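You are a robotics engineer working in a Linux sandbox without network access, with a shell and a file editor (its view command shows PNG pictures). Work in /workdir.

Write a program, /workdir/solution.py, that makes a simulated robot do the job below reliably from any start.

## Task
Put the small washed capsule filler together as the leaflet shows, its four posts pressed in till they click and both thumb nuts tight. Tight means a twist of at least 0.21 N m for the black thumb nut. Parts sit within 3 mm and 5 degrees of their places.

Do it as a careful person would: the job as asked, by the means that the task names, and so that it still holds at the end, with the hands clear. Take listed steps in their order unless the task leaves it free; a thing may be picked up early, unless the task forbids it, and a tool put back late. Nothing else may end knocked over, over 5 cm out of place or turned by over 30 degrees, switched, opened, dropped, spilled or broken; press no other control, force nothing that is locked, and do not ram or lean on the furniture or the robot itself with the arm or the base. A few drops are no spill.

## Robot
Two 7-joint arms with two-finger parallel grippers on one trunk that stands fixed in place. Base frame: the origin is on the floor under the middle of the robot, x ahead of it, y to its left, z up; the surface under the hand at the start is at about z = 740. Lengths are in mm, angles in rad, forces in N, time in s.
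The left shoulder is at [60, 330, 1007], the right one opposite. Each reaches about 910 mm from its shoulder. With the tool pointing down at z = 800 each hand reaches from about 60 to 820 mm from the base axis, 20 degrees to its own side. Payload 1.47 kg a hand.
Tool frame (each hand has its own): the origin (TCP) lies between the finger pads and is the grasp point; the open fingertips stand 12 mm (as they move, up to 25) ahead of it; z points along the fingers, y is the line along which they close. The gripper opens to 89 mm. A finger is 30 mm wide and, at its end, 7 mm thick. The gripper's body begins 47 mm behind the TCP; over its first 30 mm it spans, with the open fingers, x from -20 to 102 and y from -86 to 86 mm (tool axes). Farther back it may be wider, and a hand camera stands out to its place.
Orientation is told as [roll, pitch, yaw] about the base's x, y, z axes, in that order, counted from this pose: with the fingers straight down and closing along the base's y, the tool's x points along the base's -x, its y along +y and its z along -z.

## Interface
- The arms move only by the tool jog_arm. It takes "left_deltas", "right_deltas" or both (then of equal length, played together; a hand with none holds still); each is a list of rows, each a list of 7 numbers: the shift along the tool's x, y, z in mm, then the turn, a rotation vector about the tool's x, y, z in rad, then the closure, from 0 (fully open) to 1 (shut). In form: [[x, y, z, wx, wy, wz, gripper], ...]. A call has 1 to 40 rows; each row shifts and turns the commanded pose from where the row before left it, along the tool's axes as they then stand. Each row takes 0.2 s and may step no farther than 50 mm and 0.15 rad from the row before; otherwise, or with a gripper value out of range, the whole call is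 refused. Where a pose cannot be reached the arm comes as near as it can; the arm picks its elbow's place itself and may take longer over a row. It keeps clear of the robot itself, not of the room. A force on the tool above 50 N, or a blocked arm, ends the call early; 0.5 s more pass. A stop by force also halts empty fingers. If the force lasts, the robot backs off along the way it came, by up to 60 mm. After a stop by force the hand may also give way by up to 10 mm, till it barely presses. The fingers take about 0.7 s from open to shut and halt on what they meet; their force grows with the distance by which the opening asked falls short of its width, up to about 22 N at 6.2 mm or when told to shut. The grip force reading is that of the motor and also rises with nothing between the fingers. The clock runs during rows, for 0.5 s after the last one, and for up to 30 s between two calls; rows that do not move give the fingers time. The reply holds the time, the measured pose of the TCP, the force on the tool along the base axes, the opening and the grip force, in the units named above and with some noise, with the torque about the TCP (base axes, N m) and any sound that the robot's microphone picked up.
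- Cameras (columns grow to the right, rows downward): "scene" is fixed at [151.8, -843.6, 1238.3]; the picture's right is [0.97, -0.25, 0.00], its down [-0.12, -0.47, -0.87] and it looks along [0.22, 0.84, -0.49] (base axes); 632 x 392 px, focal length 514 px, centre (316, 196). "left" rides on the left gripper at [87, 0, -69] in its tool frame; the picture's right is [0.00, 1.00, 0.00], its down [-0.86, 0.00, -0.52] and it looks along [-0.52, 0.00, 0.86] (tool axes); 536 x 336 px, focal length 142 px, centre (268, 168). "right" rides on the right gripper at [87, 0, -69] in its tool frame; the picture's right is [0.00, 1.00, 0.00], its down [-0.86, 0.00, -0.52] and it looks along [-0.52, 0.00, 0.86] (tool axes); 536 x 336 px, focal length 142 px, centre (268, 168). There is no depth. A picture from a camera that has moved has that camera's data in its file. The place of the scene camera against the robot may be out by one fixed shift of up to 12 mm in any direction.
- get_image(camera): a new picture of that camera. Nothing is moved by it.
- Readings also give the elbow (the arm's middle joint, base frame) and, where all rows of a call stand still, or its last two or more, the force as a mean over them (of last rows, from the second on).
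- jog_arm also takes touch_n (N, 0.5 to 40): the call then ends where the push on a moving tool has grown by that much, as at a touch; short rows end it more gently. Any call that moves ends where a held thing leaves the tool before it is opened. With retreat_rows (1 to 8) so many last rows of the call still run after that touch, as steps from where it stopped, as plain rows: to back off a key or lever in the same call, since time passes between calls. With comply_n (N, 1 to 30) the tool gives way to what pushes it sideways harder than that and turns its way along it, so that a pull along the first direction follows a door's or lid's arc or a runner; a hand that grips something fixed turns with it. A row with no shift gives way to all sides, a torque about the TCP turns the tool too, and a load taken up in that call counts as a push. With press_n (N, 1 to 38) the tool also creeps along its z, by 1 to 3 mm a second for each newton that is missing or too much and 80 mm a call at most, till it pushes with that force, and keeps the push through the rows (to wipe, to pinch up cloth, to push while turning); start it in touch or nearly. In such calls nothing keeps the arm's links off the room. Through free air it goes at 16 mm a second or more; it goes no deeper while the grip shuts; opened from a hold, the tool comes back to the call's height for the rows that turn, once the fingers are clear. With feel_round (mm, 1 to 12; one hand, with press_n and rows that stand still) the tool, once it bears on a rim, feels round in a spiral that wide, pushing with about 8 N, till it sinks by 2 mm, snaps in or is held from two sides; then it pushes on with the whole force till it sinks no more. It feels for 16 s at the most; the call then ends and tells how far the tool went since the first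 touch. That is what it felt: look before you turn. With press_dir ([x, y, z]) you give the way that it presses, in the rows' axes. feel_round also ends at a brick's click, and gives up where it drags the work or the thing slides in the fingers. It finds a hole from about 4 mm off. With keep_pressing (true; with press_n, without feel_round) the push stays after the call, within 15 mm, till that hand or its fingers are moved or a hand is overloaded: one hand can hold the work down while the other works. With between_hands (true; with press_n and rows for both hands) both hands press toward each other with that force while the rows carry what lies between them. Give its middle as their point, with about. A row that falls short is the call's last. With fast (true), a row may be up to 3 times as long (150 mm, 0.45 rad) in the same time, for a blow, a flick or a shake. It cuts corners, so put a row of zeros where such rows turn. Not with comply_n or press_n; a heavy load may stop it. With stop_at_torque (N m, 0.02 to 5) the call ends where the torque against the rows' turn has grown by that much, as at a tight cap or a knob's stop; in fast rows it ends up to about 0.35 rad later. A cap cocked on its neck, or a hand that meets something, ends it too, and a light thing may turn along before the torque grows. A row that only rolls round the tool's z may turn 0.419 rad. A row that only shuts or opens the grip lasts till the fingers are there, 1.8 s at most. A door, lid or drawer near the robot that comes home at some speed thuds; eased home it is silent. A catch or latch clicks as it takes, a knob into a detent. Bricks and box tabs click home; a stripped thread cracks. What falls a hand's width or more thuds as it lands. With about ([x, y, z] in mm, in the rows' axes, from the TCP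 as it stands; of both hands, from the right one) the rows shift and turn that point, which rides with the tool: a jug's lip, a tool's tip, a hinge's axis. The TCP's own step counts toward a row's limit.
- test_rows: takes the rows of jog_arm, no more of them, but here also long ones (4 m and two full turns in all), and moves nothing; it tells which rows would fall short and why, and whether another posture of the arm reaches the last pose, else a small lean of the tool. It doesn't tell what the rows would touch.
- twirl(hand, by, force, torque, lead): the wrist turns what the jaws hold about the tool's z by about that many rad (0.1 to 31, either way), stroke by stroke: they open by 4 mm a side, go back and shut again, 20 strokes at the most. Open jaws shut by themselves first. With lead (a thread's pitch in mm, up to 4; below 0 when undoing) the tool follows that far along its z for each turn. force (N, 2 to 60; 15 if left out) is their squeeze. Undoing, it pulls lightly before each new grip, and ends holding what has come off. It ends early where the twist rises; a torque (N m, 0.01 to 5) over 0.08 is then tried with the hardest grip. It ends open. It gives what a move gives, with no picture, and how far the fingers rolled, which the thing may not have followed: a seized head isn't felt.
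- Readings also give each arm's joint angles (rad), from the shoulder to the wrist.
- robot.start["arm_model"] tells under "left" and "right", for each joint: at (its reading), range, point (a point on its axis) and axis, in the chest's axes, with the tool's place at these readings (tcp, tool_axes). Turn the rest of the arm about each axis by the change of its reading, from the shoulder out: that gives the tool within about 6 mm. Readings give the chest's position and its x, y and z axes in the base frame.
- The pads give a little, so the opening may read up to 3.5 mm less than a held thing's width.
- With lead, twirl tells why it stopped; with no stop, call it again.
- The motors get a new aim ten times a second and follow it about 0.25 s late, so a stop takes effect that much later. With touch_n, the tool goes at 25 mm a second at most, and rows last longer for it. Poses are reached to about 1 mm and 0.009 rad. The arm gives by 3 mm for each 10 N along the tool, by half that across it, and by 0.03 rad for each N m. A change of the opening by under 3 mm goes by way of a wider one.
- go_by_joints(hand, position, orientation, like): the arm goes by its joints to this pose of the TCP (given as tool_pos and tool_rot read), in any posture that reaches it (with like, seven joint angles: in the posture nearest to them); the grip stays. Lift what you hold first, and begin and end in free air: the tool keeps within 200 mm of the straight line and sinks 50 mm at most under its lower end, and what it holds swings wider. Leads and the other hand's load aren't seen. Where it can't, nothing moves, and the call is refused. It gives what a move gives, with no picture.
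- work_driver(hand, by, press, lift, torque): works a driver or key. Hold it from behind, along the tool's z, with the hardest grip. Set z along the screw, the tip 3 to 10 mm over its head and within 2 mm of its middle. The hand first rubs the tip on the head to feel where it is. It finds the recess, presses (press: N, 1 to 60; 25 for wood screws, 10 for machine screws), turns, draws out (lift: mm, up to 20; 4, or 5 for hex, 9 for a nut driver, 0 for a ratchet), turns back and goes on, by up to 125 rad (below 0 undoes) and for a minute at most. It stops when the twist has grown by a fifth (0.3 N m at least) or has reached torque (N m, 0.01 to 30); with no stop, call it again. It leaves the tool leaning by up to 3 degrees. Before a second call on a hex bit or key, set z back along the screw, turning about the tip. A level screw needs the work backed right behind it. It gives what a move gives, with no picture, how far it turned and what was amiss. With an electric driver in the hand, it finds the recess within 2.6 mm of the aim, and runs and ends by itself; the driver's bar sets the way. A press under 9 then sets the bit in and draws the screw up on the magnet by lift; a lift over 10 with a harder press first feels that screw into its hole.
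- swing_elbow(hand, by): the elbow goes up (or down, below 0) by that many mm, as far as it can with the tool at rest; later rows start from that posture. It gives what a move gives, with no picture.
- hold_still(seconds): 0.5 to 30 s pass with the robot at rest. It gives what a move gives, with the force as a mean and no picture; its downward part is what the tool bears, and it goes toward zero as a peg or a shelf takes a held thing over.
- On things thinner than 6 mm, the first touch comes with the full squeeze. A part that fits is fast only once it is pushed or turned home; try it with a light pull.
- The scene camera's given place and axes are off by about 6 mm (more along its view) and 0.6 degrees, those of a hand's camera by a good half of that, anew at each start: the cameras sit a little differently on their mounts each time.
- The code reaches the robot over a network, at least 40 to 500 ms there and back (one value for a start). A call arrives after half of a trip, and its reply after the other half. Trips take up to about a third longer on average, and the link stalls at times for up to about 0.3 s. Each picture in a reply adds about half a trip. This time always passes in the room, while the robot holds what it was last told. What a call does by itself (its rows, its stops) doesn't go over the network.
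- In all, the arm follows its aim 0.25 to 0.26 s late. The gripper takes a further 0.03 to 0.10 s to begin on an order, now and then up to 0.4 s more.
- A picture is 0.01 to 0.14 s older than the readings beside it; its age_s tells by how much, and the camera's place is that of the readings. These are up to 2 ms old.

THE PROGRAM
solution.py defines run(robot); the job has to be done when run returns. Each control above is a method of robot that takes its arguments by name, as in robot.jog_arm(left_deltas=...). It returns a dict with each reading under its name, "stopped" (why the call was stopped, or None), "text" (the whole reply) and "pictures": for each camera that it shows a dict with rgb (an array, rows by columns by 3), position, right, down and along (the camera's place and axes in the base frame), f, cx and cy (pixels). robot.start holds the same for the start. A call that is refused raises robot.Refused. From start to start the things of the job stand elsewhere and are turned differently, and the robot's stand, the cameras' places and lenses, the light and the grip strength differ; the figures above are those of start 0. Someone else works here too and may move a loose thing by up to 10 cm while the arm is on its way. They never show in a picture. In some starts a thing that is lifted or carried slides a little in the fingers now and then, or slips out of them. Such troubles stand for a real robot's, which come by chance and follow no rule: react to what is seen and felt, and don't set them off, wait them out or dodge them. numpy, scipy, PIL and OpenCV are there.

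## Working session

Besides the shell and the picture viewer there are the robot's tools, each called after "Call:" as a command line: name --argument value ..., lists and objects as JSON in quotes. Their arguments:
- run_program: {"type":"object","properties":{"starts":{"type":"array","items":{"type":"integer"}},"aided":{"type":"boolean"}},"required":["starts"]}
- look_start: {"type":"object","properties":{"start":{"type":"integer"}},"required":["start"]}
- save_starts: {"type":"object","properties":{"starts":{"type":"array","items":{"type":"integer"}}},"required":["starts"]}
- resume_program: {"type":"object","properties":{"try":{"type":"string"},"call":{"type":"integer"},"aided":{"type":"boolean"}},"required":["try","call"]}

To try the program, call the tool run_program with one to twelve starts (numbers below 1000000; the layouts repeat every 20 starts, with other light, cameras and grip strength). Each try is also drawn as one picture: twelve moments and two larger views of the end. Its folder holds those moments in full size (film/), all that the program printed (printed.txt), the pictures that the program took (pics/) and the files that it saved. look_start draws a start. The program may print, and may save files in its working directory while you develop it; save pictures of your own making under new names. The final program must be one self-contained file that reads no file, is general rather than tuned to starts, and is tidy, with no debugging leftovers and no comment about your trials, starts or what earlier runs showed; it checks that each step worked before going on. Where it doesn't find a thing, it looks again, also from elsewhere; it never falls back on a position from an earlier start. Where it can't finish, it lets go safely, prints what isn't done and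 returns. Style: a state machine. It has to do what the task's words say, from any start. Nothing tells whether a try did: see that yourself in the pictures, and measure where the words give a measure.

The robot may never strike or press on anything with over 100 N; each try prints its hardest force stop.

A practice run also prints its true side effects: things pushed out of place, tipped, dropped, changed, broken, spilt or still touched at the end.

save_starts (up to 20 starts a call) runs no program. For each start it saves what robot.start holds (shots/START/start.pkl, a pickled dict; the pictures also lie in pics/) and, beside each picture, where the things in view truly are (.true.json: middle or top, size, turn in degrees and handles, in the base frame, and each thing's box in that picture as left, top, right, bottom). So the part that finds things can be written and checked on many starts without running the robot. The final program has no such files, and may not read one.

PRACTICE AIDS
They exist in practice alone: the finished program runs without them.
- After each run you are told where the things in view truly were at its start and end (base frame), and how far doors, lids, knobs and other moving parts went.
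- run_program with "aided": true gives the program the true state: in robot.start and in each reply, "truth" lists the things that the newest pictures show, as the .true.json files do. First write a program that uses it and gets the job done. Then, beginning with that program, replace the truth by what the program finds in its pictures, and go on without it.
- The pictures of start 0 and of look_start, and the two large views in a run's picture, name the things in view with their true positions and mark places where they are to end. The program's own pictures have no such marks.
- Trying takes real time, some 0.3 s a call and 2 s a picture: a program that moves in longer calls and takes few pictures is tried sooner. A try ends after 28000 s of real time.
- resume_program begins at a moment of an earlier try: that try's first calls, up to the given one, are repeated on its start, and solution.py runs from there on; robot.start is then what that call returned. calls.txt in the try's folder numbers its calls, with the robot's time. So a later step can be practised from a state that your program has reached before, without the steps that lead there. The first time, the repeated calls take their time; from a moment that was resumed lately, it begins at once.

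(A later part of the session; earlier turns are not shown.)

```bash
cd /workdir && cat src/d_vision.py src/e_search.py
```

```text
# ---------------------------------------------------------------- pictures

def ramp(values, low, high):
    return np.clip((values - low) / (high - low), 0, 1)


def blurred(image, sigma):
    return cv2.GaussianBlur(image, (0, 0), sigma)


def sampled(image, pixels, how=cv2.INTER_LINEAR):
    """An image's values at a two-dimensional array of pixel positions; zero outside it."""
    return cv2.remap(image, pixels.astype(np.float32), None, how)


def edge_field(image, sigma):
    """Per pixel, the doubled angle of the colour gradient as a vector: long on thin clear edges, short on shading."""
    gx, gy = (cv2.Sobel(image, -1, *order) / 8 for order in ((1, 0), (0, 1)))
    xx, xy, yy = dot(gx, gx), dot(gx, gy), dot(gy, gy)
    vectors = np.stack([xx - yy, 2 * xy], -1) / (xx + yy + 10 ** 2)[..., None]
    return 1.4 * (blurred(vectors, sigma) - blurred(vectors, 2 * sigma + 3))


def doubled(normals):
    x, y = normals[..., 0], normals[..., 1]
    return np.stack([x * x - y * y, 2 * x * y], -1)


def camera_pose(picture):
    axes = np.stack([picture["right"], picture["down"], picture["along"]], 1)
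    return frame(picture["position"], Rotation.from_matrix(axes).as_rotvec())


class View:
    """A picture, the pose of its camera, and the prisms of the hand that stand in its way."""

    def __init__(self, picture, pose, blinds=()):
        self.image = blurred(picture["rgb"].astype(np.float32), 0.6)
        self.focal = picture["f"]
        self.centre = np.array([picture["cx"], picture["cy"]]) - 0.5
        self.pose = pose
        self.blinds = list(blinds)
        self.cache = {}

    @property
    def eye(self):
        return self.pose[:3, 3]

    def without(self, shape):
        """The same view, for looking at the held shape that stands in its way."""
        view = copy.copy(self)
        view.blinds = [(prism, pose) for prism, pose in self.blinds if prism not in shape.prisms + shape.studs]
        return view

    def project(self, points, pose=None):
        pose = self.pose if pose is None else pose
        local = (points - pose[:3, 3]) @ pose[:3, :3]
        return local[..., :2] / np.maximum(local[..., 2:], 1e-3) * self.focal + self.centre

    def project_edges(self, points, ways):
        """The pixels of edge points, and the normals of their edges in the picture."""
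        pixels = self.project(points)
        along = unit(self.project(points + 0.3 * ways) - pixels)
        return pixels, along[..., ::-1] * (1, -1)

    def frames(self, pixels, border=3):
        return ((pixels > border) & (pixels < np.array(self.image.shape[1::-1]) - 1 - border)).all(-1)

    def unblocked(self):
        """Per pixel, 1 where the view is neither cut off by the picture's rim nor by the hand."""
        if "unblocked" not in self.cache:
            mask = np.pad(np.ones(np.array(self.image.shape[:2]) - 2, np.float32), 1)
            for prism, pose in self.blinds:
                corners = np.clip(self.project(placed(pose, prism.grid(1e3)[0])), -5e3, 5e3)
                cv2.fillConvexPoly(mask, cv2.convexHull(corners.astype(np.int32)), 0)
            self.cache["unblocked"] = cv2.erode(mask, np.ones((7, 7)))
        return self.cache["unblocked"]

    def edges(self, sigma):
        if sigma not in self.cache:
            self.cache[sigma] = edge_field(self.image, sigma)
        return self.cache[sigma]

    def likeness(self, colour):
        """Per pixel, from 0 to 1, how much it looks like this material."""
        if colour not in self.cache:
            self.cache[colour] = blurred(self.material(colour).astype(np.float32), 1.0)
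        return self.cache[colour]

    def material(self, colour):
        red, green, blue = np.moveaxis(self.image + 8, -1, 0)
        bright = np.maximum(np.maximum(red, green), blue)
        dull = np.minimum(np.minimum(red, green), blue)
        usual = np.median(bright[:len(bright) // 2 + 30])
        grey = ramp(dull / bright, 0.5, 0.7)
        if colour == "green":
            return ramp(1 - np.maximum(red, blue) / green, 0.05, 0.25)
        if colour == "orange":
            return ramp(1 - blue / red, 0.62, 0.75) * ramp(red / usual, 0.6, 0.9)
        if colour == "blue":
            return ramp(1 - red / blue, 0.45, 0.6) * ramp(1 - green / blue, 0.2, 0.35)
        if colour == "black":
            return ramp(bright / usual, 0.75, 0.5) * grey
        if colour == "cream":
            return ramp(dull / usual, 0.75, 1.0) * grey
        if colour == "none":
            return np.zeros_like(red)
        ground = cv2.medianBlur(np.clip(self.image, 0, 255).astype(np.uint8), 45)
        stands_out = ramp(norm(self.image - ground) / usual, 0.05, 0.25) * grey
        if colour == "steel":
            return 0.5 * stands_out
        glitter = np.sqrt(np.maximum(cv2.cornerMinEigenVal(dull / usual, 5), 0))
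        return (stands_out + 2 * ramp(glitter, 0.008, 0.05) * blurred(grey, 1.0)) / 3

    def edge_near(self, pixels, normals, reach):
        """Along each normal: the way to the nearest clear edge, in pixels, and from 0 to 1 how clear it is."""
        steps = np.arange(-reach - 1, reach + 1.01, 0.25)
        profile = sampled(self.image, pixels[:, None] + steps[:, None] * normals[:, None], cv2.INTER_CUBIC)
        slope, steps = norm(profile[:, 4:] - profile[:, :-4]), steps[2:-2]
        before, here, after = slope[:, :-2], slope[:, 1:-1], slope[:, 2:]
        peaks = np.where((here >= before) & (here >= after), here, 0)
        best = np.argmax(peaks * np.exp(-0.5 * (steps[1:-1] / (0.7 * reach)) ** 2), 1)
        a, b, c, peak = (values[np.arange(len(best)), best] for values in (before, here, after, peaks))
        way = steps[1:-1][best] + 0.125 * np.clip((a - c) / (a - 2 * b + c - 1e-6), -2, 2)
        return way, ramp(peak, 3, 25)


# ---------------------------------------------------------------- fitting shapes to pictures

def nudged(pose, shape, steps, axes):
    """A pose shifted and turned about the shape's middle by six numbers each, given along these axes."""
    pivot = moved_to(axes, placed(pose, shape.middle))
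    return pivot @ frame(steps[..., :3], steps[..., 3:]) @ inv(pivot) @ pose


@dataclass
class Sight:
    """What one view can see of a shape, in the shape's frame."""
    view: View
    points: np.ndarray
    ways: np.ndarray
    bulk: np.ndarray
    halo: np.ndarray


def sights_of(shape, pose, views, others):
    """For each view that sees the shape at about this pose, the edges and the material that nothing hides."""
    sights = []
    for view in views:
        eye = placed(inv(pose), view.eye)
        points, ways = shape.contour(eye)
        room = others + view.blinds
        at, inner = placed(pose, points), placed(pose, shape.bulk)
        seen = view.frames(view.project(at)) & ~Solids(room + shape.at(pose)).hide(view.eye, at)
        covers = [(prism, pose) for prism in shape.covers]
        bare = view.frames(view.project(inner)) & ~Solids(room + covers).hide(view.eye, inner)
        halo = shape.surround(eye)
        free = ~Solids(view.blinds).hide(view.eye, placed(pose, halo))
        if seen.sum() >= 8 and bare.any() and free.any():
            sights.append(Sight(view, points[seen], ways[seen], shape.bulk[bare], halo[free]))
    return sights


def agreement(shape, poses, sights, sigma, most=90):
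    """How well the pictures bear out each pose: by the edges' directions, and by the material's look."""
    edges, looks, weights = [], [], []
    for sight in sights:
        some = np.linspace(0, len(sight.points) - 1, min(most, len(sight.points))).astype(int)
        pixels, normals = sight.view.project_edges(placed(poses, sight.points[some]), turned(poses, sight.ways[some]))
        edges.append(dot(sampled(sight.view.edges(sigma), pixels), doubled(normals)).mean(1))
        inside, beside = (sampled(sight.view.likeness(shape.colour), sight.view.project(placed(poses, cloud))).mean(1)
                          for cloud in (sight.bulk, sight.halo))
        looks.append(inside - beside)
        weights.append(len(sight.points) / norm(sight.view.eye - poses[0, :3, 3]))
    return np.average(edges, 0, weights), np.average(looks, 0, weights)


def home_in(shape, pose, views, others, spread, axes=np.eye(4), crowd=500):
    """The pose within about this spread that the pictures bear out best, by a shrinking random search."""
    rng = np.random.default_rng(0)
    spread = np.asarray(spread, float)
    mean, cov = np.zeros(6), np.diag(spread ** 2)
    for round_, sigma in enumerate((2.5, 2.5, 2.5, 1.4, 1.4, 1.4, 0.7, 0.7, 0.7)):
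        if round_ % 3 == 0:
            sights = sights_of(shape, nudged(pose, shape, mean, axes), views, others)
            if not sights:
                return pose
        steps = rng.multivariate_normal(mean, cov, crowd * (4 if round_ == 0 else 1), check_valid="ignore")
        edges, looks = agreement(shape, nudged(pose, shape, steps, axes), sights, sigma)
        merit = edges + looks - 0.003 * ((steps / spread) ** 2).sum(1)
        best = steps[np.argsort(-merit)[:crowd // 20]]
        mean, cov = best[:len(best) // 2].mean(0), 1.3 * np.cov(best.T) + 0.05 * cov
    return nudged(pose, shape, mean, axes)


def measure_edges(sight, pose, reach):
    """Where the picture shows each of the sight's edge points: pixel, normal and weight."""
    pixels, normals = sight.view.project_edges(placed(pose, sight.points), turned(pose, sight.ways))
    way, clear = sight.view.edge_near(pixels, normals, reach)
    return pixels + way[:, None] * normals, normals, clear


def sharpen(shape, pose, views, others, spread, axes=np.eye(4)):
    """The pose that lays the shape's edges on those of the pictures to a fraction of a pixel."""
    steps = np.zeros(6)
    for reach in (2.5, 1.5, 1.5):
        now = nudged(pose, shape, steps, axes)
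        sights = sights_of(shape, now, views, others)
        found = [measure_edges(sight, now, reach) for sight in sights]

        def misfit(trial):
            there = nudged(pose, shape, trial, axes)
            errors = [weight * dot(sight.view.project(placed(there, sight.points)) - pixels, normals)
                      for sight, (pixels, normals, weight) in zip(sights, found)]
            return np.concatenate([softened(error) for error in errors] + [trial / spread])

        steps = least_squares(misfit, steps, x_scale=spread, max_nfev=12).x
    return nudged(pose, shape, steps, axes)


def softened(errors):
    """Pixel errors rescaled so that least squares minds the large ones little."""
    return np.sign(errors) * np.sqrt(np.log1p((errors / 0.5) ** 2))


def evidence(shape, pose, views, others):
    """How well the edges and the material's look bear a pose out; both zero where nothing sees it."""
    sights = sights_of(shape, pose, views, others)
    if not sights:
        return 0.0, 0.0
    edges, looks = agreement(shape, pose[None], sights, 0.7, most=1000)
    return edges[0], looks[0]


def fit_mount(shape, pose, views, tools, mount):
    """The camera's pose on the tool with which all views of a level shape at a known height agree, and its pose."""
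    seen = []
    for view in views:
        rough = home_in(shape, pose, [view], [], (8, 8, 6, 0.02, 0.02, 0.03), crowd=1500)
        fine = sharpen(shape, rough, [view], [], np.array((3, 3, 3, 0.02, 0.02, 0.02)))
        seen += [(sight, tools[views.index(view)], measure_edges(sight, fine, 1.5))
                 for sight in sights_of(shape, fine, [view], [])]

    def unpack(trial):
        return mount @ frame(trial[:3], trial[3:6]), nudged(pose, shape, trial[6:], np.eye(4))

    def errors(trial):
        camera, there = unpack(trial)
        return np.concatenate([weight * dot(sight.view.project(placed(there, sight.points), tool @ camera) - pixels,
                                            normals) for sight, tool, (pixels, normals, weight) in seen])

    scale = np.array([8, 8, 8, 0.02, 0.02, 0.02, 30, 30, 0.02, 0.002, 0.002, 0.1])
    steps = least_squares(lambda trial: np.append(errors(trial), trial / scale), np.zeros(12), x_scale=scale,
                          loss="soft_l1").x
    steps = least_squares(lambda trial: np.append(softened(errors(trial)), trial / scale), steps, x_scale=scale).x
    return unpack(steps)


# ---------------------------------------------------------------- searching the table

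class PlanView:
    """Several views laid over one another on a level plane, where only what lies in that plane stays sharp."""

    def __init__(self, views, centre, half, cell, z, colour):
        axes = [middle + np.arange(-reach, reach, cell) for middle, reach in zip(centre, half)]
        self.points = np.stack(np.meshgrid(*axes, [z], indexing="ij"), -1)[:, :, 0]
        self.cell = cell
        total, weights = 0.0, 1e-12
        for view in views:
            pixels = view.project(self.points)
            weight = sampled(view.unblocked(), pixels) * (view.eye[2] - z) / norm(self.points - view.eye) ** 4
            edges = edge_field(sampled(view.image, pixels), 0.7)
            layers = np.dstack([edges, sampled(view.likeness(colour), pixels)])
            total, weights = total + layers * weight[..., None], weights + weight
        self.layers = (total / weights[..., None]).astype(np.float32)

    def match(self, points, ways, bulk, halo):
        """For each cell, the agreement of these edges, this material and its surround when laid around it."""
        reach = int(np.abs(np.vstack([points, bulk, halo])[:, :2]).max() / self.cell) + 2
        pattern = np.zeros((2 * reach + 1, 2 * reach + 1, 3), np.float32)
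        for where, layers, values in ((points, slice(0, 2), doubled(ways[:, :2] * (1, -1)) / len(points)),
                                      (bulk, slice(2, 3), 1 / len(bulk)), (halo, slice(2, 3), -1 / len(halo))):
            rows, columns = (np.round(where[:, :2] / self.cell).astype(int) + reach).T
            np.add.at(pattern[..., layers], (rows, columns), values)
        return sum(cv2.filter2D(self.layers[..., k], -1, pattern[..., k], borderType=cv2.BORDER_CONSTANT)
                   for k in range(3))


def at_rest(shape, rest):
    """The shape in this attitude, its middle over the origin and its lowest point at height zero."""
    middle = placed(rest, shape.middle)
    return shift(-middle[0], -middle[1], -placed(rest, shape.skin)[:, 2].min()) @ rest


def seen_from_above(shape, pose):
    """The height of most edges that show from above; and those edges, the material and its surround."""
    eye = np.array([0, 0, 1e4])
    points, ways = shape.contour(placed(inv(pose), eye))
    halo = placed(pose, shape.surround(placed(inv(pose), eye)))
    points, ways = placed(pose, points), turned(pose, ways)
    seen = ~Solids(shape.at(pose)).hide(eye, points) & (np.abs(ways[:, 2]) < 0.5)
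    level = np.median(points[seen, 2])
    seen &= np.abs(points[:, 2] - level) < max(5, 0.7 * level * (tilt(pose) > 1))
    return level, (points[seen], unit(ways[seen] * (1, 1, 0)), placed(pose, shape.bulk), halo)


def likely_poses(shape, rest, views, centre, half, floors, cell=2.0):
    """The poses in this attitude, on floors of these heights, at which the views look like the shape; best first."""
    pose = at_rest(shape, rest)
    level, pattern = seen_from_above(shape, pose)
    yaws = np.linspace(0, 2 * PI, 2 * int(np.clip(shape.size / cell, 8, 48)), endpoint=False)
    if shape.turns > 2 and tilt(rest) == 0:
        yaws = yaws[:1]
    elif shape.turns == 2 or shape.reversible:
        yaws = yaws[:len(yaws) // 2]
    found = []
    for floor in floors:
        plan = PlanView(views, centre, half, cell, floor + level, shape.colour)
        merits = np.array([plan.match(*(turned(about_z(yaw), some) for some in pattern)) for yaw in yaws])
        merit, best = merits.max(0), merits.argmax(0)
        peaks = (merit == ndimage.maximum_filter(merit, int(14 / cell))) & (merit > 0.15)
        found += zip(merit[peaks], plan.points[peaks] - level * UP, yaws[best[peaks]])
    return (frame(at, yaw * UP) @ pose for _, at, yaw in sorted(found, key=lambda entry: -entry[0]))
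```

```bash
cd /workdir && cat src/f_bench.py src/g_arm.py
```

```text
# ---------------------------------------------------------------- what is known of the bench

@dataclass(eq=False)
class Thing:
    """A thing at its pose; merit tells how well the pictures bore that pose out."""
    shape: Shape
    pose: np.ndarray
    merit: float = 0.0
    racked: bool = False

    @property
    def middle(self):
        return placed(self.pose, self.shape.middle)

    @property
    def prisms(self):
        return self.shape.at(self.pose)


def merit_of(thing):
    return thing.merit


# How far a pose may be off, in x, y, z and in the turns about them.
RACK_PLAY = np.array([1.5, 1.5, 0.7, 0.004, 0.004, 0.02])
LEVEL = np.array([3, 3, 0.7, 0.004, 0.004, 0.2])
LEANING = np.array([4, 4, 4, 0.2, 0.2, 0.08])
TOPPLED = np.array([4, 4, 4, 0.5, 0.5, 0.3])


def appraised(shape, pose, views, others):
    return Thing(shape, pose, sum(evidence(shape, pose, views, others)))


def examine(shape, pose, views, others, spread, axes=np.eye(4)):
    """The thing as the views show it, near this pose."""
    views = sorted(views, key=lambda view: norm(view.eye - pose[:3, 3]))[:5]
    rough = max((appraised(shape, trial, views, others)
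                 for trial in (pose, home_in(shape, pose, views, others, spread, axes))), key=merit_of)
    for _ in range(2):
        rough = max([rough] + [appraised(shape, rough.pose @ step, views, others) for step in shape.repeats],
                    key=merit_of)
    if shape is SPRING and tilt(rough.pose) > 0.3:
        return rough
    pose = sharpen(shape, rough.pose, views, others, np.minimum(spread, (2, 2, 2, 0.1, 0.1, 0.1)), axes)
    fine = appraised(shape, pose, views, others)
    return fine if fine.merit > rough.merit - 0.05 else rough


def squared_up(thing):
    """A round thing's pose, spun about its axis so that its x is horizontal-ahead or, when it lies, uppermost."""
    if thing.shape.turns <= 2:
        return thing.pose
    wanted = (UP if 0.3 < tilt(thing.pose) < PI - 0.3 else np.array([1.0, 0, 0])) @ thing.pose[:3, :3]
    return thing.pose @ about_z(np.arctan2(wanted[1], wanted[0]))


class Room:
    """What a hand has to keep clear of: as solids, and as a skyline that is widened all round."""
    CELL, HALF = 4.0, 700.0

    def __init__(self, things, table):
        self.solids = Solids([item for thing in things for item in thing.prisms] + [(TABLE, table)])
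        self.corner = table[:2, 3] - self.HALF
        points = np.vstack([placed(thing.pose, thing.shape.skin) for thing in things])
        tops = np.full((int(2 * self.HALF / self.CELL),) * 2, table[2, 3] + BOARD_TOP + SPRING.height, np.float32)
        np.maximum.at(tops, self.cells(points), points[:, 2])
        self.tops = cv2.dilate(tops, cv2.getStructuringElement(cv2.MORPH_ELLIPSE, (9, 9)))

    def cells(self, points):
        cells = np.clip((points[..., :2] - self.corner) / self.CELL, 0, 2 * self.HALF / self.CELL - 1).astype(int)
        return cells[..., 0], cells[..., 1]

    def overlap(self, points):
        """How far each point lies under the skyline."""
        return self.tops[self.cells(points)] - points[..., 2]

    def over(self, pose, cloud, margin):
        """The pose, raised if need be so that these points of it are this far over the skyline."""
        return raised(pose, max(0, self.overlap(placed(pose, cloud)).max() + margin))

    def clearance(self, points):
        """The least gap between the points and the solids; heights are known better, and count fourfold."""
        return self.solids.gaps(points[self.overlap(points) > -8], steep=4).min(initial=8.0)


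class Bench:
    """The table with the drying board, the leaflet and all parts whose places are known."""

    def __init__(self, board_pose):
        self.board = Thing(BOARD, board_pose)
        self.leaflet = Thing(LEAFLET, board_pose @ PROPPED)
        self.parts = [Thing(shape, board_pose @ pose) for shape, pose in RACKED]

    @property
    def board_top(self):
        return self.board.pose[2, 3] + BOARD_TOP

    @property
    def ground(self):
        return [self.board.pose[2, 3], self.board_top]

    def prisms(self, *without):
        things = [thing for thing in [self.board, self.leaflet] + self.parts if thing not in without]
        return [item for thing in things for item in thing.prisms] + [(TABLE, self.board.pose)]

    def room(self, *without):
        things = [thing for thing in [self.board, self.leaflet] + self.parts if thing not in without]
        return Room(things, self.board.pose)

    def floors(self, centre, half):
        """The heights of the broad level surfaces around a spot."""
        axes = [np.linspace(middle - reach, middle + reach, 25) for middle, reach in zip(centre, half)]
        spots = np.stack(np.meshgrid(*axes, [0]), -1).reshape(-1, 3)
        levels, counts = np.unique(np.round(Solids(self.prisms(self.leaflet)).heights(spots)), return_counts=True)
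        floors = []
        for level in levels[np.argsort(-counts)][:np.sum(counts >= 6)]:
            if all(abs(level - floor) > 3 for floor in floors):
                floors.append(level)
        return floors

    def of_shape(self, shape):
        return [part for part in self.parts if part.shape is shape]

    def take_stock(self, views):
        """Fits the board and the leaflet, and notes which parts are in their racks."""
        pose = home_in(KIT, self.board.pose, views, [], (5, 5, 0.01, 0.001, 0.001, 0.02))
        pose = sharpen(KIT, pose, views, [], RACK_PLAY * (1, 1, 0.02, 0.1, 0.1, 1))
        self.board.pose = level_at(pose, self.board.pose[2, 3])
        self.parts = [Thing(shape, self.board.pose @ pose, racked=True) for shape, pose in RACKED]
        others = self.prisms(self.leaflet)
        pose = home_in(LEAFLET, self.leaflet.pose, views, others, (30, 35, 0.5, 0.003, 0.003, 0.14), crowd=1200)
        self.leaflet.pose = sharpen(LEAFLET, pose, views, others, np.array((5, 5, 0.5, 0.003, 0.01, 0.03)))
        for part in list(self.parts):
            if not self.in_its_rack(part, views):
                self.parts.remove(part)

    def in_its_rack(self, part, views):
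        seen = examine(part.shape, part.pose, views, self.prisms(part), RACK_PLAY)
        part.merit = seen.merit
        return seen.merit > 0.8 * part.shape.faint and norm(seen.middle - part.middle) < 3

    def rested(self, shape, pose):
        """The pose made level and set on the highest thing under it."""
        pose = moved_to(upright(pose), placed(pose, shape.middle) - shape.middle)
        under = Solids(self.prisms(self.leaflet)).near(pose[:3, 3], shape.size + 30)
        return level_at(pose, under.heights(placed(pose, shape.bulk)).max())

    def unsunk(self, thing):
        """The thing, raised out of the board or the table if its fit has put it a little too low."""
        points = placed(thing.pose, thing.shape.skin)
        under = Solids((prism, self.board.pose) for prism in (BOARD.prisms[0], TABLE))
        depths = under.heights(points) - points[:, 2]
        return replace(thing, pose=raised(thing.pose, depths[depths < 2.5].max(initial=0)))

    def confirm(self, part, views):
        """Fits a part afresh to close views, in whichever way it lies; strikes it off if they do not show it.

        Bright steel and the thin card hardly show in their racks: there the fingers have to tell."""
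        shape = part.shape
        if part.racked and (self.in_its_rack(part, views) or shape.faint <= 0.5):
            return True
        self.parts.remove(part)
        others, part.racked = self.prisms(), False
        if not views:
            return False
        fits = [examine(shape, part.pose, views, others, LEVEL if shape.turns > 2 else LEANING)]
        if shape.turns > 2:
            fits += self.search(shape, views, part.middle, (20, 20), self.floors(part.middle, (12, 12)), 1)
            toppled = examine(shape, max(fits, key=merit_of).pose, views, others, TOPPLED)
            if shape is NUT and self.could_lie(shape, toppled.pose):
                fits.append(replace(toppled, merit=toppled.merit - 0.08))
        else:
            level = examine(shape, self.rested(shape, fits[0].pose), views, others, LEVEL)
            fits.append(replace(level, merit=level.merit + 0.04))
        best = max(fits, key=merit_of)
        if best.merit < shape.faint:
            return False
        part.pose, part.merit = self.unsunk(best).pose, best.merit
        self.parts.append(part)
        return True

    def could_lie(self, shape, pose):
        """Whether something bears the shape at this pose, and nothing else is in its place or on top of it."""
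        thing = Thing(shape, pose)
        near = Solids(self.prisms()).near(thing.middle, shape.size + 5)
        outside = placed(pose, shape.skin)
        borne = Solids(self.prisms(self.leaflet)).near(thing.middle, shape.size + 5).gaps(outside).min(initial=9) < 4
        buried = near.heights([thing.middle])[0] > outside[:, 2].max() + 4
        sunk = np.mean(near.gaps(placed(pose, shape.bulk)).min(0, initial=0) < -1) > (0.06 if shape.size < 30 else 0.2)
        taken = any(norm(part.middle - thing.middle) < 0.6 * min(shape.size, part.shape.size) + 3
                    for part in self.parts)
        return borne and not (buried or sunk or taken)

    def search(self, shape, views, centre, half, floors, count):
        """Up to so many things that look like the shape and are not known yet, the likeliest first."""
        found, others = [], self.prisms()
        for rest in shape.rests:
            poses = (pose for pose in likely_poses(shape, rest, views, centre, half, floors)
                     if self.could_lie(shape, pose))
            for pose in itertools.islice(poses, 2 * count + 2):
                found.append(examine(shape, pose, views, others, LEVEL if shape.size < 30 else LEANING))
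        distinct = []
        for thing in sorted(found, key=merit_of, reverse=True):
            if self.could_lie(shape, thing.pose) and all(norm(thing.middle - d.middle) > shape.size for d in distinct):
                distinct.append(self.unsunk(thing))
        return distinct[:count]


# ---------------------------------------------------------------- the arms

class Mishap(Exception):
    """Something went otherwise than planned; the job goes on from a fresh look."""


class Dropped(Mishap):
    """The held part has left the fingers."""


class Arm:
    """One arm with its gripper and its camera.  A held part is its load, posed in the tool's frame."""

    def __init__(self, robot, name):
        self.robot, self.name = robot, name
        self.side = 1 if name == "left" else -1
        self.shoulder = np.array([60.0, 330.0 * self.side, 1007.0])
        self.home = pointing_down((330, 480 * self.side, 1020), 0.9 * self.side)
        self.closure = 0.0
        self.load, self.clicked = None, False
        self.note(robot.start)
        self.mount = inv(self.pose) @ camera_pose(robot.start["pictures"][name])

    def note(self, reply):
        turn = Rotation.from_euler("xyz", reply[f"{self.name}_tool_rot"]).as_rotvec()
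        self.pose = frame(reply[f"{self.name}_tool_pos"], turn) @ DOWN
        self.width = reply[f"{self.name}_grip_width"]
        self.roll = reply[f"{self.name}_joint angles"][6]
        self.stopped = reply["stopped"] or ""
        self.clicked |= "snap" in str(reply.get("heard"))

    @property
    def load_pose(self):
        return self.pose @ self.load.pose

    # -- what the arm can reach

    def outward(self, pose):
        """The horizontal way from the shoulder to the wrist."""
        return (pose[:3, 3] - 230 * pose[:3, 2] - self.shoulder)[:2]

    def bearing(self, pose):
        return np.arctan2(*self.outward(pose)[::-1])

    def winding(self, pose):
        """About how far the last joint stands from its lower stop at a pose."""
        return (self.side * (heading(pose @ DOWN) - self.bearing(pose)) + 0.2) % (2 * PI) - 0.2

    def strain(self, pose):
        """Zero for a pose well within reach, up to about 1 at its limits, infinite beyond them."""
        reach, winding = norm(self.outward(pose)), self.winding(pose)
        if not (215 < reach < 716 and 0.1 < winding < 5.8):
            return np.inf
        return ramp(reach, 650, 716) + ramp(reach, 280, 215) + 0.5 * ramp(abs(winding - 2.95), 2.5, 2.85)

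    def route(self, waypoints, step, turn_step=0.14):
        """Poses in straight lines through the waypoints, turning the way round that the wrist allows."""
        poses = [self.pose]
        winding = self.roll + PI + wrap(self.winding(self.pose) - self.roll - PI)
        for end in waypoints:
            start = poses[-1]
            yaws = [heading(pose @ DOWN) for pose in (start, end)]
            leans = [turn_of(about_z(-yaw) @ pose @ DOWN) for yaw, pose in zip(yaws, (start, end))]
            turn = wrap(yaws[1] - yaws[0])
            winding += self.side * (turn - wrap(self.bearing(end) - self.bearing(start)))
            laps = int(winding < -0.4) - int(winding > 6.3) if abs(turn) > 0.2 else 0
            turn, winding = turn + self.side * 2 * PI * laps, winding + 2 * PI * laps
            count = int(np.ceil(max(distance(start, end) / step, (abs(turn) + norm(leans[1] - leans[0])) / turn_step)))
            for share in np.arange(1, count + 1) / max(count, 1):
                at = start[:3, 3] + share * (end[:3, 3] - start[:3, 3])
                lean = leans[0] + share * (leans[1] - leans[0])
                poses.append(frame(at, (yaws[0] + share * turn) * UP) @ frame(turn=lean) @ DOWN)
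        return np.array(poses)

    def rows(self, poses):
        steps = inv(poses[:-1]) @ poses[1:]
        return [[*map(float, step[:3, 3]), *map(float, turn_of(step)), self.closure] for step in steps]

    def reaches(self, *waypoints):
        try:
            reply = self.robot.test_rows(**{f"{self.name}_deltas": self.rows(self.route(waypoints, 200, 0.7))})
        except self.robot.Refused:
            return False
        return "every row is in reach" in reply

    # -- moving

    def jog(self, rows, **guards):
        """Plays rows, and tells whether they ran to their end."""
        for first in range(0, len(rows), 40):
            self.note(self.robot.jog_arm(**{f"{self.name}_deltas": rows[first:first + 40]}, **guards))
            if self.load and self.width < 3:
                raise Dropped(f"the {self.load.shape.name} left the fingers")
            if self.stopped:
                return False
        return True

    def move(self, *waypoints, step=40):
        if not self.jog(self.rows(self.route(waypoints, step))):
            self.wait()
            raise Mishap(f"the {self.name} arm was stopped: {self.stopped}")

    def probe(self, target, touch, step=2):
        """Moves slowly toward a pose, and tells whether it touched something on the way."""
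        return not self.jog(self.rows(self.route([target], step)), touch_n=touch)

    def wait(self, rows=3, **guards):
        return self.jog([[0, 0, 0, 0, 0, 0, self.closure]] * rows, **guards)

    def press_down(self, force, rows=5, **guards):
        self.wait(rows, press_n=force, press_dir=[float(value) for value in -self.pose[2, :3]], **guards)

    def settle(self, target, point=(0, 0, 0), within=0.5):
        """Nudges the tool until this point of it stands where it would at the target pose."""
        for gain in (1, 0.9, 0.7, 0.7, 0.6, 0.6):
            error, turn = placed(target, point) - placed(self.pose, point), turn_of(inv(self.pose) @ target)
            if norm(error * (1, 1, 0.5)) <= within and norm(turn) < 0.012:
                return
            swung = self.pose @ shift(*point) @ frame(turn=gain * turn * (norm(turn) > 0.006)) @ inv(shift(*point))
            self.move(shift(*gain * error) @ swung, step=5)
        if norm(placed(target, point) - placed(self.pose, point)) > 3:
            raise Mishap(f"the {self.name} arm does not get to its pose")

    def travel(self, target, room, opening=None):
        """Goes up as far as the skyline asks, across, and down to the target."""
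        if opening is not None:
            self.closure = closure_for(opening)
        cloud = np.vstack([self.cloud(self.width), self.cloud(opening or self.width)])[::3]
        poses = self.route([target], 12, 0.1)
        cruise = (poses[:, 2, 3] + room.overlap(placed(poses, cloud)).max(1)).max() + 12
        if (room.overlap(placed(poses, cloud)) < -12).all():
            return self.move(target)
        start, end = (raised(pose, max(0, cruise - pose[2, 3])) for pose in (self.pose, target))
        if end[2, 3] - target[2, 3] > 5 and distance(start, end) > 60:
            self.move(start, end)
            return self.move(end, target, step=15)
        return self.move(start, end, target, step=40 if distance(start, end) > 60 else 15)

    def unwind(self):
        """From free air to its home, in the posture that leaves the joints the most room: the elbow straight up."""
        like = [-self.side * self.bearing(self.home), -0.6, 0, 2.4, 0, 1.3, self.winding(self.home) - PI]
        self.note(self.robot.go_by_joints(hand=self.name, position=self.home[:3, 3].tolist(),
                                          orientation=[0, 0, float(heading(self.home @ DOWN))],
                                          like=[float(angle) for angle in like]))

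    def cloud(self, opening):
        """Points all over the gripper and its load, in the tool's frame."""
        load = [np.repeat(placed(self.load.pose, self.load.shape.skin), 3, 0)] if self.load else []
        return np.vstack([gripper_skin(round(opening))] + load)

    # -- turning a nut

    def roll_by(self, angle, lead=0.0, **guards):
        """Rolls about the fingers, following a thread of this pitch; tells whether nothing stopped it."""
        count = int(np.ceil(abs(angle) / 0.82))
        rolling = [[0, 0, 0, 0, 0, float(angle / count / 2), self.closure]] * count if count else []
        sinking = [[0, 0, float(lead * angle / (2 * PI)), 0, 0, 0, self.closure]] if lead else []
        return self.jog(rolling + sinking + rolling, **guards)

    def spin(self, angle, opening):
        """Runs the nut between the fingers down by this angle, stroke by stroke; tells how far that sinks it."""
        axis, done = self.pose[:3, 3].copy(), 0.0
        while done < angle - 0.3:
            self.roll_by(self.side * self.roll - 2.5)
            sunk = axis - THREAD_PITCH * done / (2 * PI) * UP
            self.settle(pointing_down(sunk, heading(self.pose @ DOWN)), (0, 0, 20), within=0.6)
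            self.shut()
            before = self.roll
            free = self.roll_by(min(5.0, angle - done), THREAD_PITCH, stop_at_torque=0.12)
            done += abs(self.roll - before)
            self.open_to(opening)
            if not free:
                break
        return THREAD_PITCH * done / (2 * PI)

    def tighten(self, torque):
        """Turns the nut between the fingers until it resists with this torque; tells how far that was."""
        rolled = 0.0
        for _ in range(3):
            reply = self.robot.twirl(hand=self.name, by=12, torque=torque, lead=THREAD_PITCH)
            self.note(reply)
            self.closure = closure_for(self.width)
            rolled += float(reply.get("fingers rolled") or 0)
            if "torque asked for" in self.stopped:
                return rolled
        raise Mishap("a thumb nut does not get tight")

    # -- the fingers and the camera

    def open_to(self, width):
        self.load, self.closure = None, closure_for(width)
        self.wait(2)

    def shut(self):
        self.closure = 1.0
        self.wait(2)

    def view(self, picture):
        blinds = [(prism, self.pose) for prism in finger_prisms(self.width) + PALM]
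        return View(picture, self.pose @ self.mount, blinds + (self.load.shape.at(self.load_pose) if self.load else []))

    def look(self):
        return self.view(self.robot.get_image(camera=self.name)["pictures"][self.name])

    def viewpoint(self, eye, attitude, room):
        """The tool's pose in this attitude with the camera at this place, or as much higher as the skyline asks."""
        return room.over(moved_to(attitude, eye - turned(attitude, self.mount[:3, 3])), self.cloud(self.width), 16)


def closure_for(width):
    return float(np.clip(1 - width / OPEN, 0, 1))
```

```bash
cd /workdir && cat src/h_plan.py
```

```text
# ---------------------------------------------------------------- the leaflet's steps, and ways to hold the parts

@dataclass(eq=False)
class Place:
    """Where a part is put, in the base's frame.

    entry: the height of the part's underside at which it first meets what guides it.
    drop:  how far above the place it may be let go, to slide the rest of the way.
    touch: the force that counts as a touch.
    slack: how far above the place the pictures may put it when it is there.
    """
    shape: Shape
    pose: np.ndarray
    entry: float
    drop: float = 3.0
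    touch: float = 6.0
    slack: float = 3.0
    part: Thing = None


POST_TOP = BASE_TOP - TENON + POST.height
SPRING_SEAT = BASE_TOP + 5
DECK = SPRING_SEAT + SPRING.height + LONG_PLATE.height
NUT_SEAT = DECK + WASHER.height
NUT_START = STUD_TOP - 7
CAPPED = DECK + MIDDLE_PLATE.height + CAPPING_PLATE.height
TIGHT = 0.3


def leaflet_steps():
    def centred(shape, z):
        return [Place(shape, shift(0, 0, z), POST_TOP, drop=12, slack=2.2)]

    return [[Place(POST, shift(x, y, BASE_TOP - TENON), BASE_TOP, drop=7, touch=5) for x, y in POST_SPOTS],
            centred(EJECTOR, BASE_TOP),
            [Place(SPRING, shift(x, y, SPRING_SEAT), POST_TOP, drop=45, touch=4, slack=9) for x, y in POST_SPOTS],
            centred(LONG_PLATE, DECK - LONG_PLATE.height),
            [Place(WASHER, shift(x, y, DECK), STUD_TOP, drop=10, touch=3, slack=5) for x, y in STUD_SPOTS],
            [Place(NUT, shift(x, y, NUT_START), STUD_TOP, drop=3.5, touch=3, slack=4) for x, y in STUD_SPOTS],
            centred(MIDDLE_PLATE, DECK),
            centred(CAPPING_PLATE, DECK + MIDDLE_PLATE.height),
            centred(GUARD_FRAME, CAPPED),
            [Place(CARD, shift(-47, 0, BASE_TOP), 27.5, touch=3)],
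            [Place(TAMPER, shift(0, 0, CAPPED - 8), CAPPED + GUARD_FRAME.height, touch=4)]]


@dataclass(eq=False)
class Hold:
    """A way to grip a part: the tool's pose in the part's frame, the width between the pads, and a reluctance."""
    grip: np.ndarray
    width: float
    cost: float


def hold(width, tips, cost=0.0, lean=0.0, yaw=0.0):
    """The hold that has the middle of the fingertips at this point of the part."""
    return Hold(shift(*tips) @ about_z(yaw) @ about_y(lean) @ DOWN @ shift(0, 0, -tip_depth(width)), width, cost)


def standing_holds(radius, high, highest):
    """Holds on an upright round part; those higher up, off the middle or leaning are for tight corners."""
    holds = [hold(2 * radius, (0, 0, 2)), hold(2 * radius, (0, 0, 5), 0.3)]
    for z, cost in ((high, 1.0), (highest, 2.0)):
        holds += [hold(2 * radius, (aside, 0, z), cost + abs(aside) / 12) for aside in (0, -6, 6, -11, 11)]
    return holds + [hold(2 * radius, (0, 0, high), 1.8, lean) for lean in (-0.35, 0.35)]


def lying_holds(radius, slanted, crosswise):
    """Holds on a round part that lies, at these spots along it.

    At 45 degrees, by the fingers' corners, it can be set upright; from straight above it can only be moved."""
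    corner, bottom = 15 * np.sqrt(0.5), 1.3 - min(radius, 9)
    holds = [hold(2 * radius, (bottom + corner, 0, z - corner), 1.5 + k / 3, PI / 4) for k, z in enumerate(slanted)]
    holds += [hold(2 * radius, (bottom, 0, z), 3 + k / 2, PI / 2) for k, z in enumerate(crosswise)]
    return holds + [replace(way, grip=way.grip @ about_z(PI)) for way in holds]


# The deeper a part sits between the pads, the farther it can slide there without falling.
PLATE_HOLDS = [hold(58, (0, along, tips), cost + abs(along) / 16, yaw=PI / 2)
               for tips, cost in ((-7, 0), (-3, 1), (1.2, 2), (3, 4)) for along in (0, -14, 14, -28, 28)]
PINCH = hold(16, (0, 0, 0.7), 1.5)
SCREWING = hold(26.8, (0, 0, 4))
HOLDS = {
    POST: [hold(10, (0, 0, 55))] + lying_holds(5, (62, 50, 72), (45, 25, 65)),
    SPRING: standing_holds(7.5, 11, 14.5) + lying_holds(7.5, (10, 13, 7), (10, 16, 21)),
    WASHER: [hold(16, (0, 0, -6)), hold(16, (0, 0, -2), 0.8), PINCH],
    NUT: standing_holds(13.4, 8, 11) + lying_holds(13.4, (8,), (8, 16)),
    CARD: [hold(70, (aside, 0, z), cost) for aside in (-5, 5) for z, cost in ((28, 0), (39, 1))],
    TAMPER: [hold(12, (0, 0, z), cost, lean, PI / 2)
             for z, cost, lean in ((16, 0, 0), (22, 0.6, 0), (26, 1.5, -0.35), (26, 1.5, 0.35))],
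    **dict.fromkeys((EJECTOR, LONG_PLATE, MIDDLE_PLATE, CAPPING_PLATE, GUARD_FRAME), PLATE_HOLDS),
}


@dataclass(eq=False)
class Plan:
    """With which arm and hold a part is taken and where it is let go, and how wide the fingers open for each."""
    arm: Arm
    hold: Hold
    grasp: np.ndarray
    opening: float
    goal: np.ndarray
    release: float

    @property
    def ends(self):
        return np.array([self.grasp, self.goal @ self.hold.grip])

    @property
    def attitudes(self):
        return self.ends[:, :3, :3]


def crowding(room, tool, width, slacks):
    """How tight it is for the fingers, from zero to infinite, with the best of these slacks a side; and the opening."""
    tightest = room.clearance(placed(tool, gripper_skin(width)))
    best = (np.inf, width)
    for slack in slacks if tightest > 1.2 else ():
        gap = min(tightest, slack + 1, room.clearance(placed(tool, gripper_skin(width + 2 * slack))))
        if gap > 1.2:
            best = min(best, (8 / gap - 1, width + 2 * slack))
        if gap >= min(tightest, slack):
            break
    return best


def is_workable(tool, arm):
    return tool[2, 2] < -0.5 and np.isfinite(arm.strain(tool))


class Planner:
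    """Finds ways to bring a part to one of some goals, or to within a drop above it."""

    def __init__(self, shape, goals, drop, room):
        self.shape, self.goals, self.drop, self.room = shape, goals, drop, room
        self.leaves = functools.lru_cache(maxsize=None)(lambda way, arm: list(self.ways_to_leave(way, arm)))

    def ways_to_take(self, part, way, arm):
        """Each feasible grasp with this hold: its cost, the tool's pose and the opening."""
        for symmetry in self.shape.symmetries():
            tool = squared_up(part) @ symmetry @ way.grip
            if abs(tool[2, 1]) < (0.1 if self.shape.turns > 2 else 0.6) and is_workable(tool, arm):
                cost, opening = crowding(self.room, tool, way.width, (7, 4, 2.7))
                if np.isfinite(cost):
                    yield cost + arm.strain(tool) + 0.08 * abs(arm.winding(tool) - arm.winding(arm.pose)), tool, opening

    def release(self, way, goal, height):
        cost, opening = crowding(self.room, raised(goal, height) @ way.grip, way.width, (4, 2.5))
        return cost + 0.01 * height, opening, height

    def ways_to_leave(self, way, arm):
        """Each feasible release with this hold: its cost, the part's pose and the opening."""
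        for goal in self.goals:
            if is_workable(goal @ way.grip, arm):
                cost, release, height = min(self.release(way, goal, share * self.drop) for share in (0, 0.4, 0.8))
                if np.isfinite(cost):
                    yield cost + arm.strain(goal @ way.grip), raised(goal, height), release

    def plans(self, part, arms, shunned=()):
        """Plans that differ from one another, the easiest first.  The first of the arms is preferred."""
        plans = []
        for way, (rank, arm) in itertools.product(sorted(HOLDS[self.shape], key=lambda way: way.cost), enumerate(arms)):
            if len(plans) > 8 and min(cost for cost, _ in plans) < way.cost + 0.4 * rank + 3:
                continue
            for take, grasp, opening in self.ways_to_take(part, way, arm):
                failed = sum(distance(grasp, old) < 8 and dot(grasp[:3, 1], old[:3, 1]) ** 2 > 0.8 for old in shunned)
                for leave, goal, release in self.leaves(way, arm):
                    turning = abs(arm.winding(goal @ way.grip) - arm.winding(grasp))
                    cost = way.cost + take + leave + 0.1 * turning + 0.4 * rank + failed
                    plans.append((cost, Plan(arm, way, grasp, opening, goal, release)))
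        distinct = []
        for _, plan in sorted(plans, key=lambda entry: entry[0]):
            alike = [old for old in distinct if old.arm is plan.arm]
            if len(alike) < 8 and not any(np.allclose(plan.attitudes, old.attitudes, atol=0.4) for old in alike):
                distinct.append(plan)
        return distinct


def free_spots(part, bench):
    """Poses in which the part would rest on the board or the table with ample room, the nearest first."""
    room, shape = bench.room(part), part.shape
    rest = max(shape.rests, key=lambda rest: abs(rest[2, 2]) if abs(part.pose[2, 2]) > 0.7 else -abs(rest[2, 2]))
    spots = placed(bench.board.pose, [(x, y, 0) for x in range(-140, 170, 25) for y in range(-450, 450, 25)])
    margins = 22 * np.array([(0, 0, 0), (1, 0, 0), (-1, 0, 0), (0, 1, 0), (0, -1, 0)])
    for at in spots[np.argsort(norm(spots - part.middle))]:
        near = room.solids.near(at, shape.size + 130)
        for yaw in np.arange(4 if shape.turns <= 2 or tilt(rest) else 1) * PI / 4:
            resting = about_z(yaw) @ at_rest(shape, rest)
            heights = near.heights((placed(resting, shape.bulk)[:, None] + margins).reshape(-1, 3) + at)
            if np.ptp(heights) < 1 and heights[0] < bench.board_top + 1 and norm((at - part.middle)[:2]) > 25:
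                yield shift(at[0], at[1], heights[0]) @ resting
```

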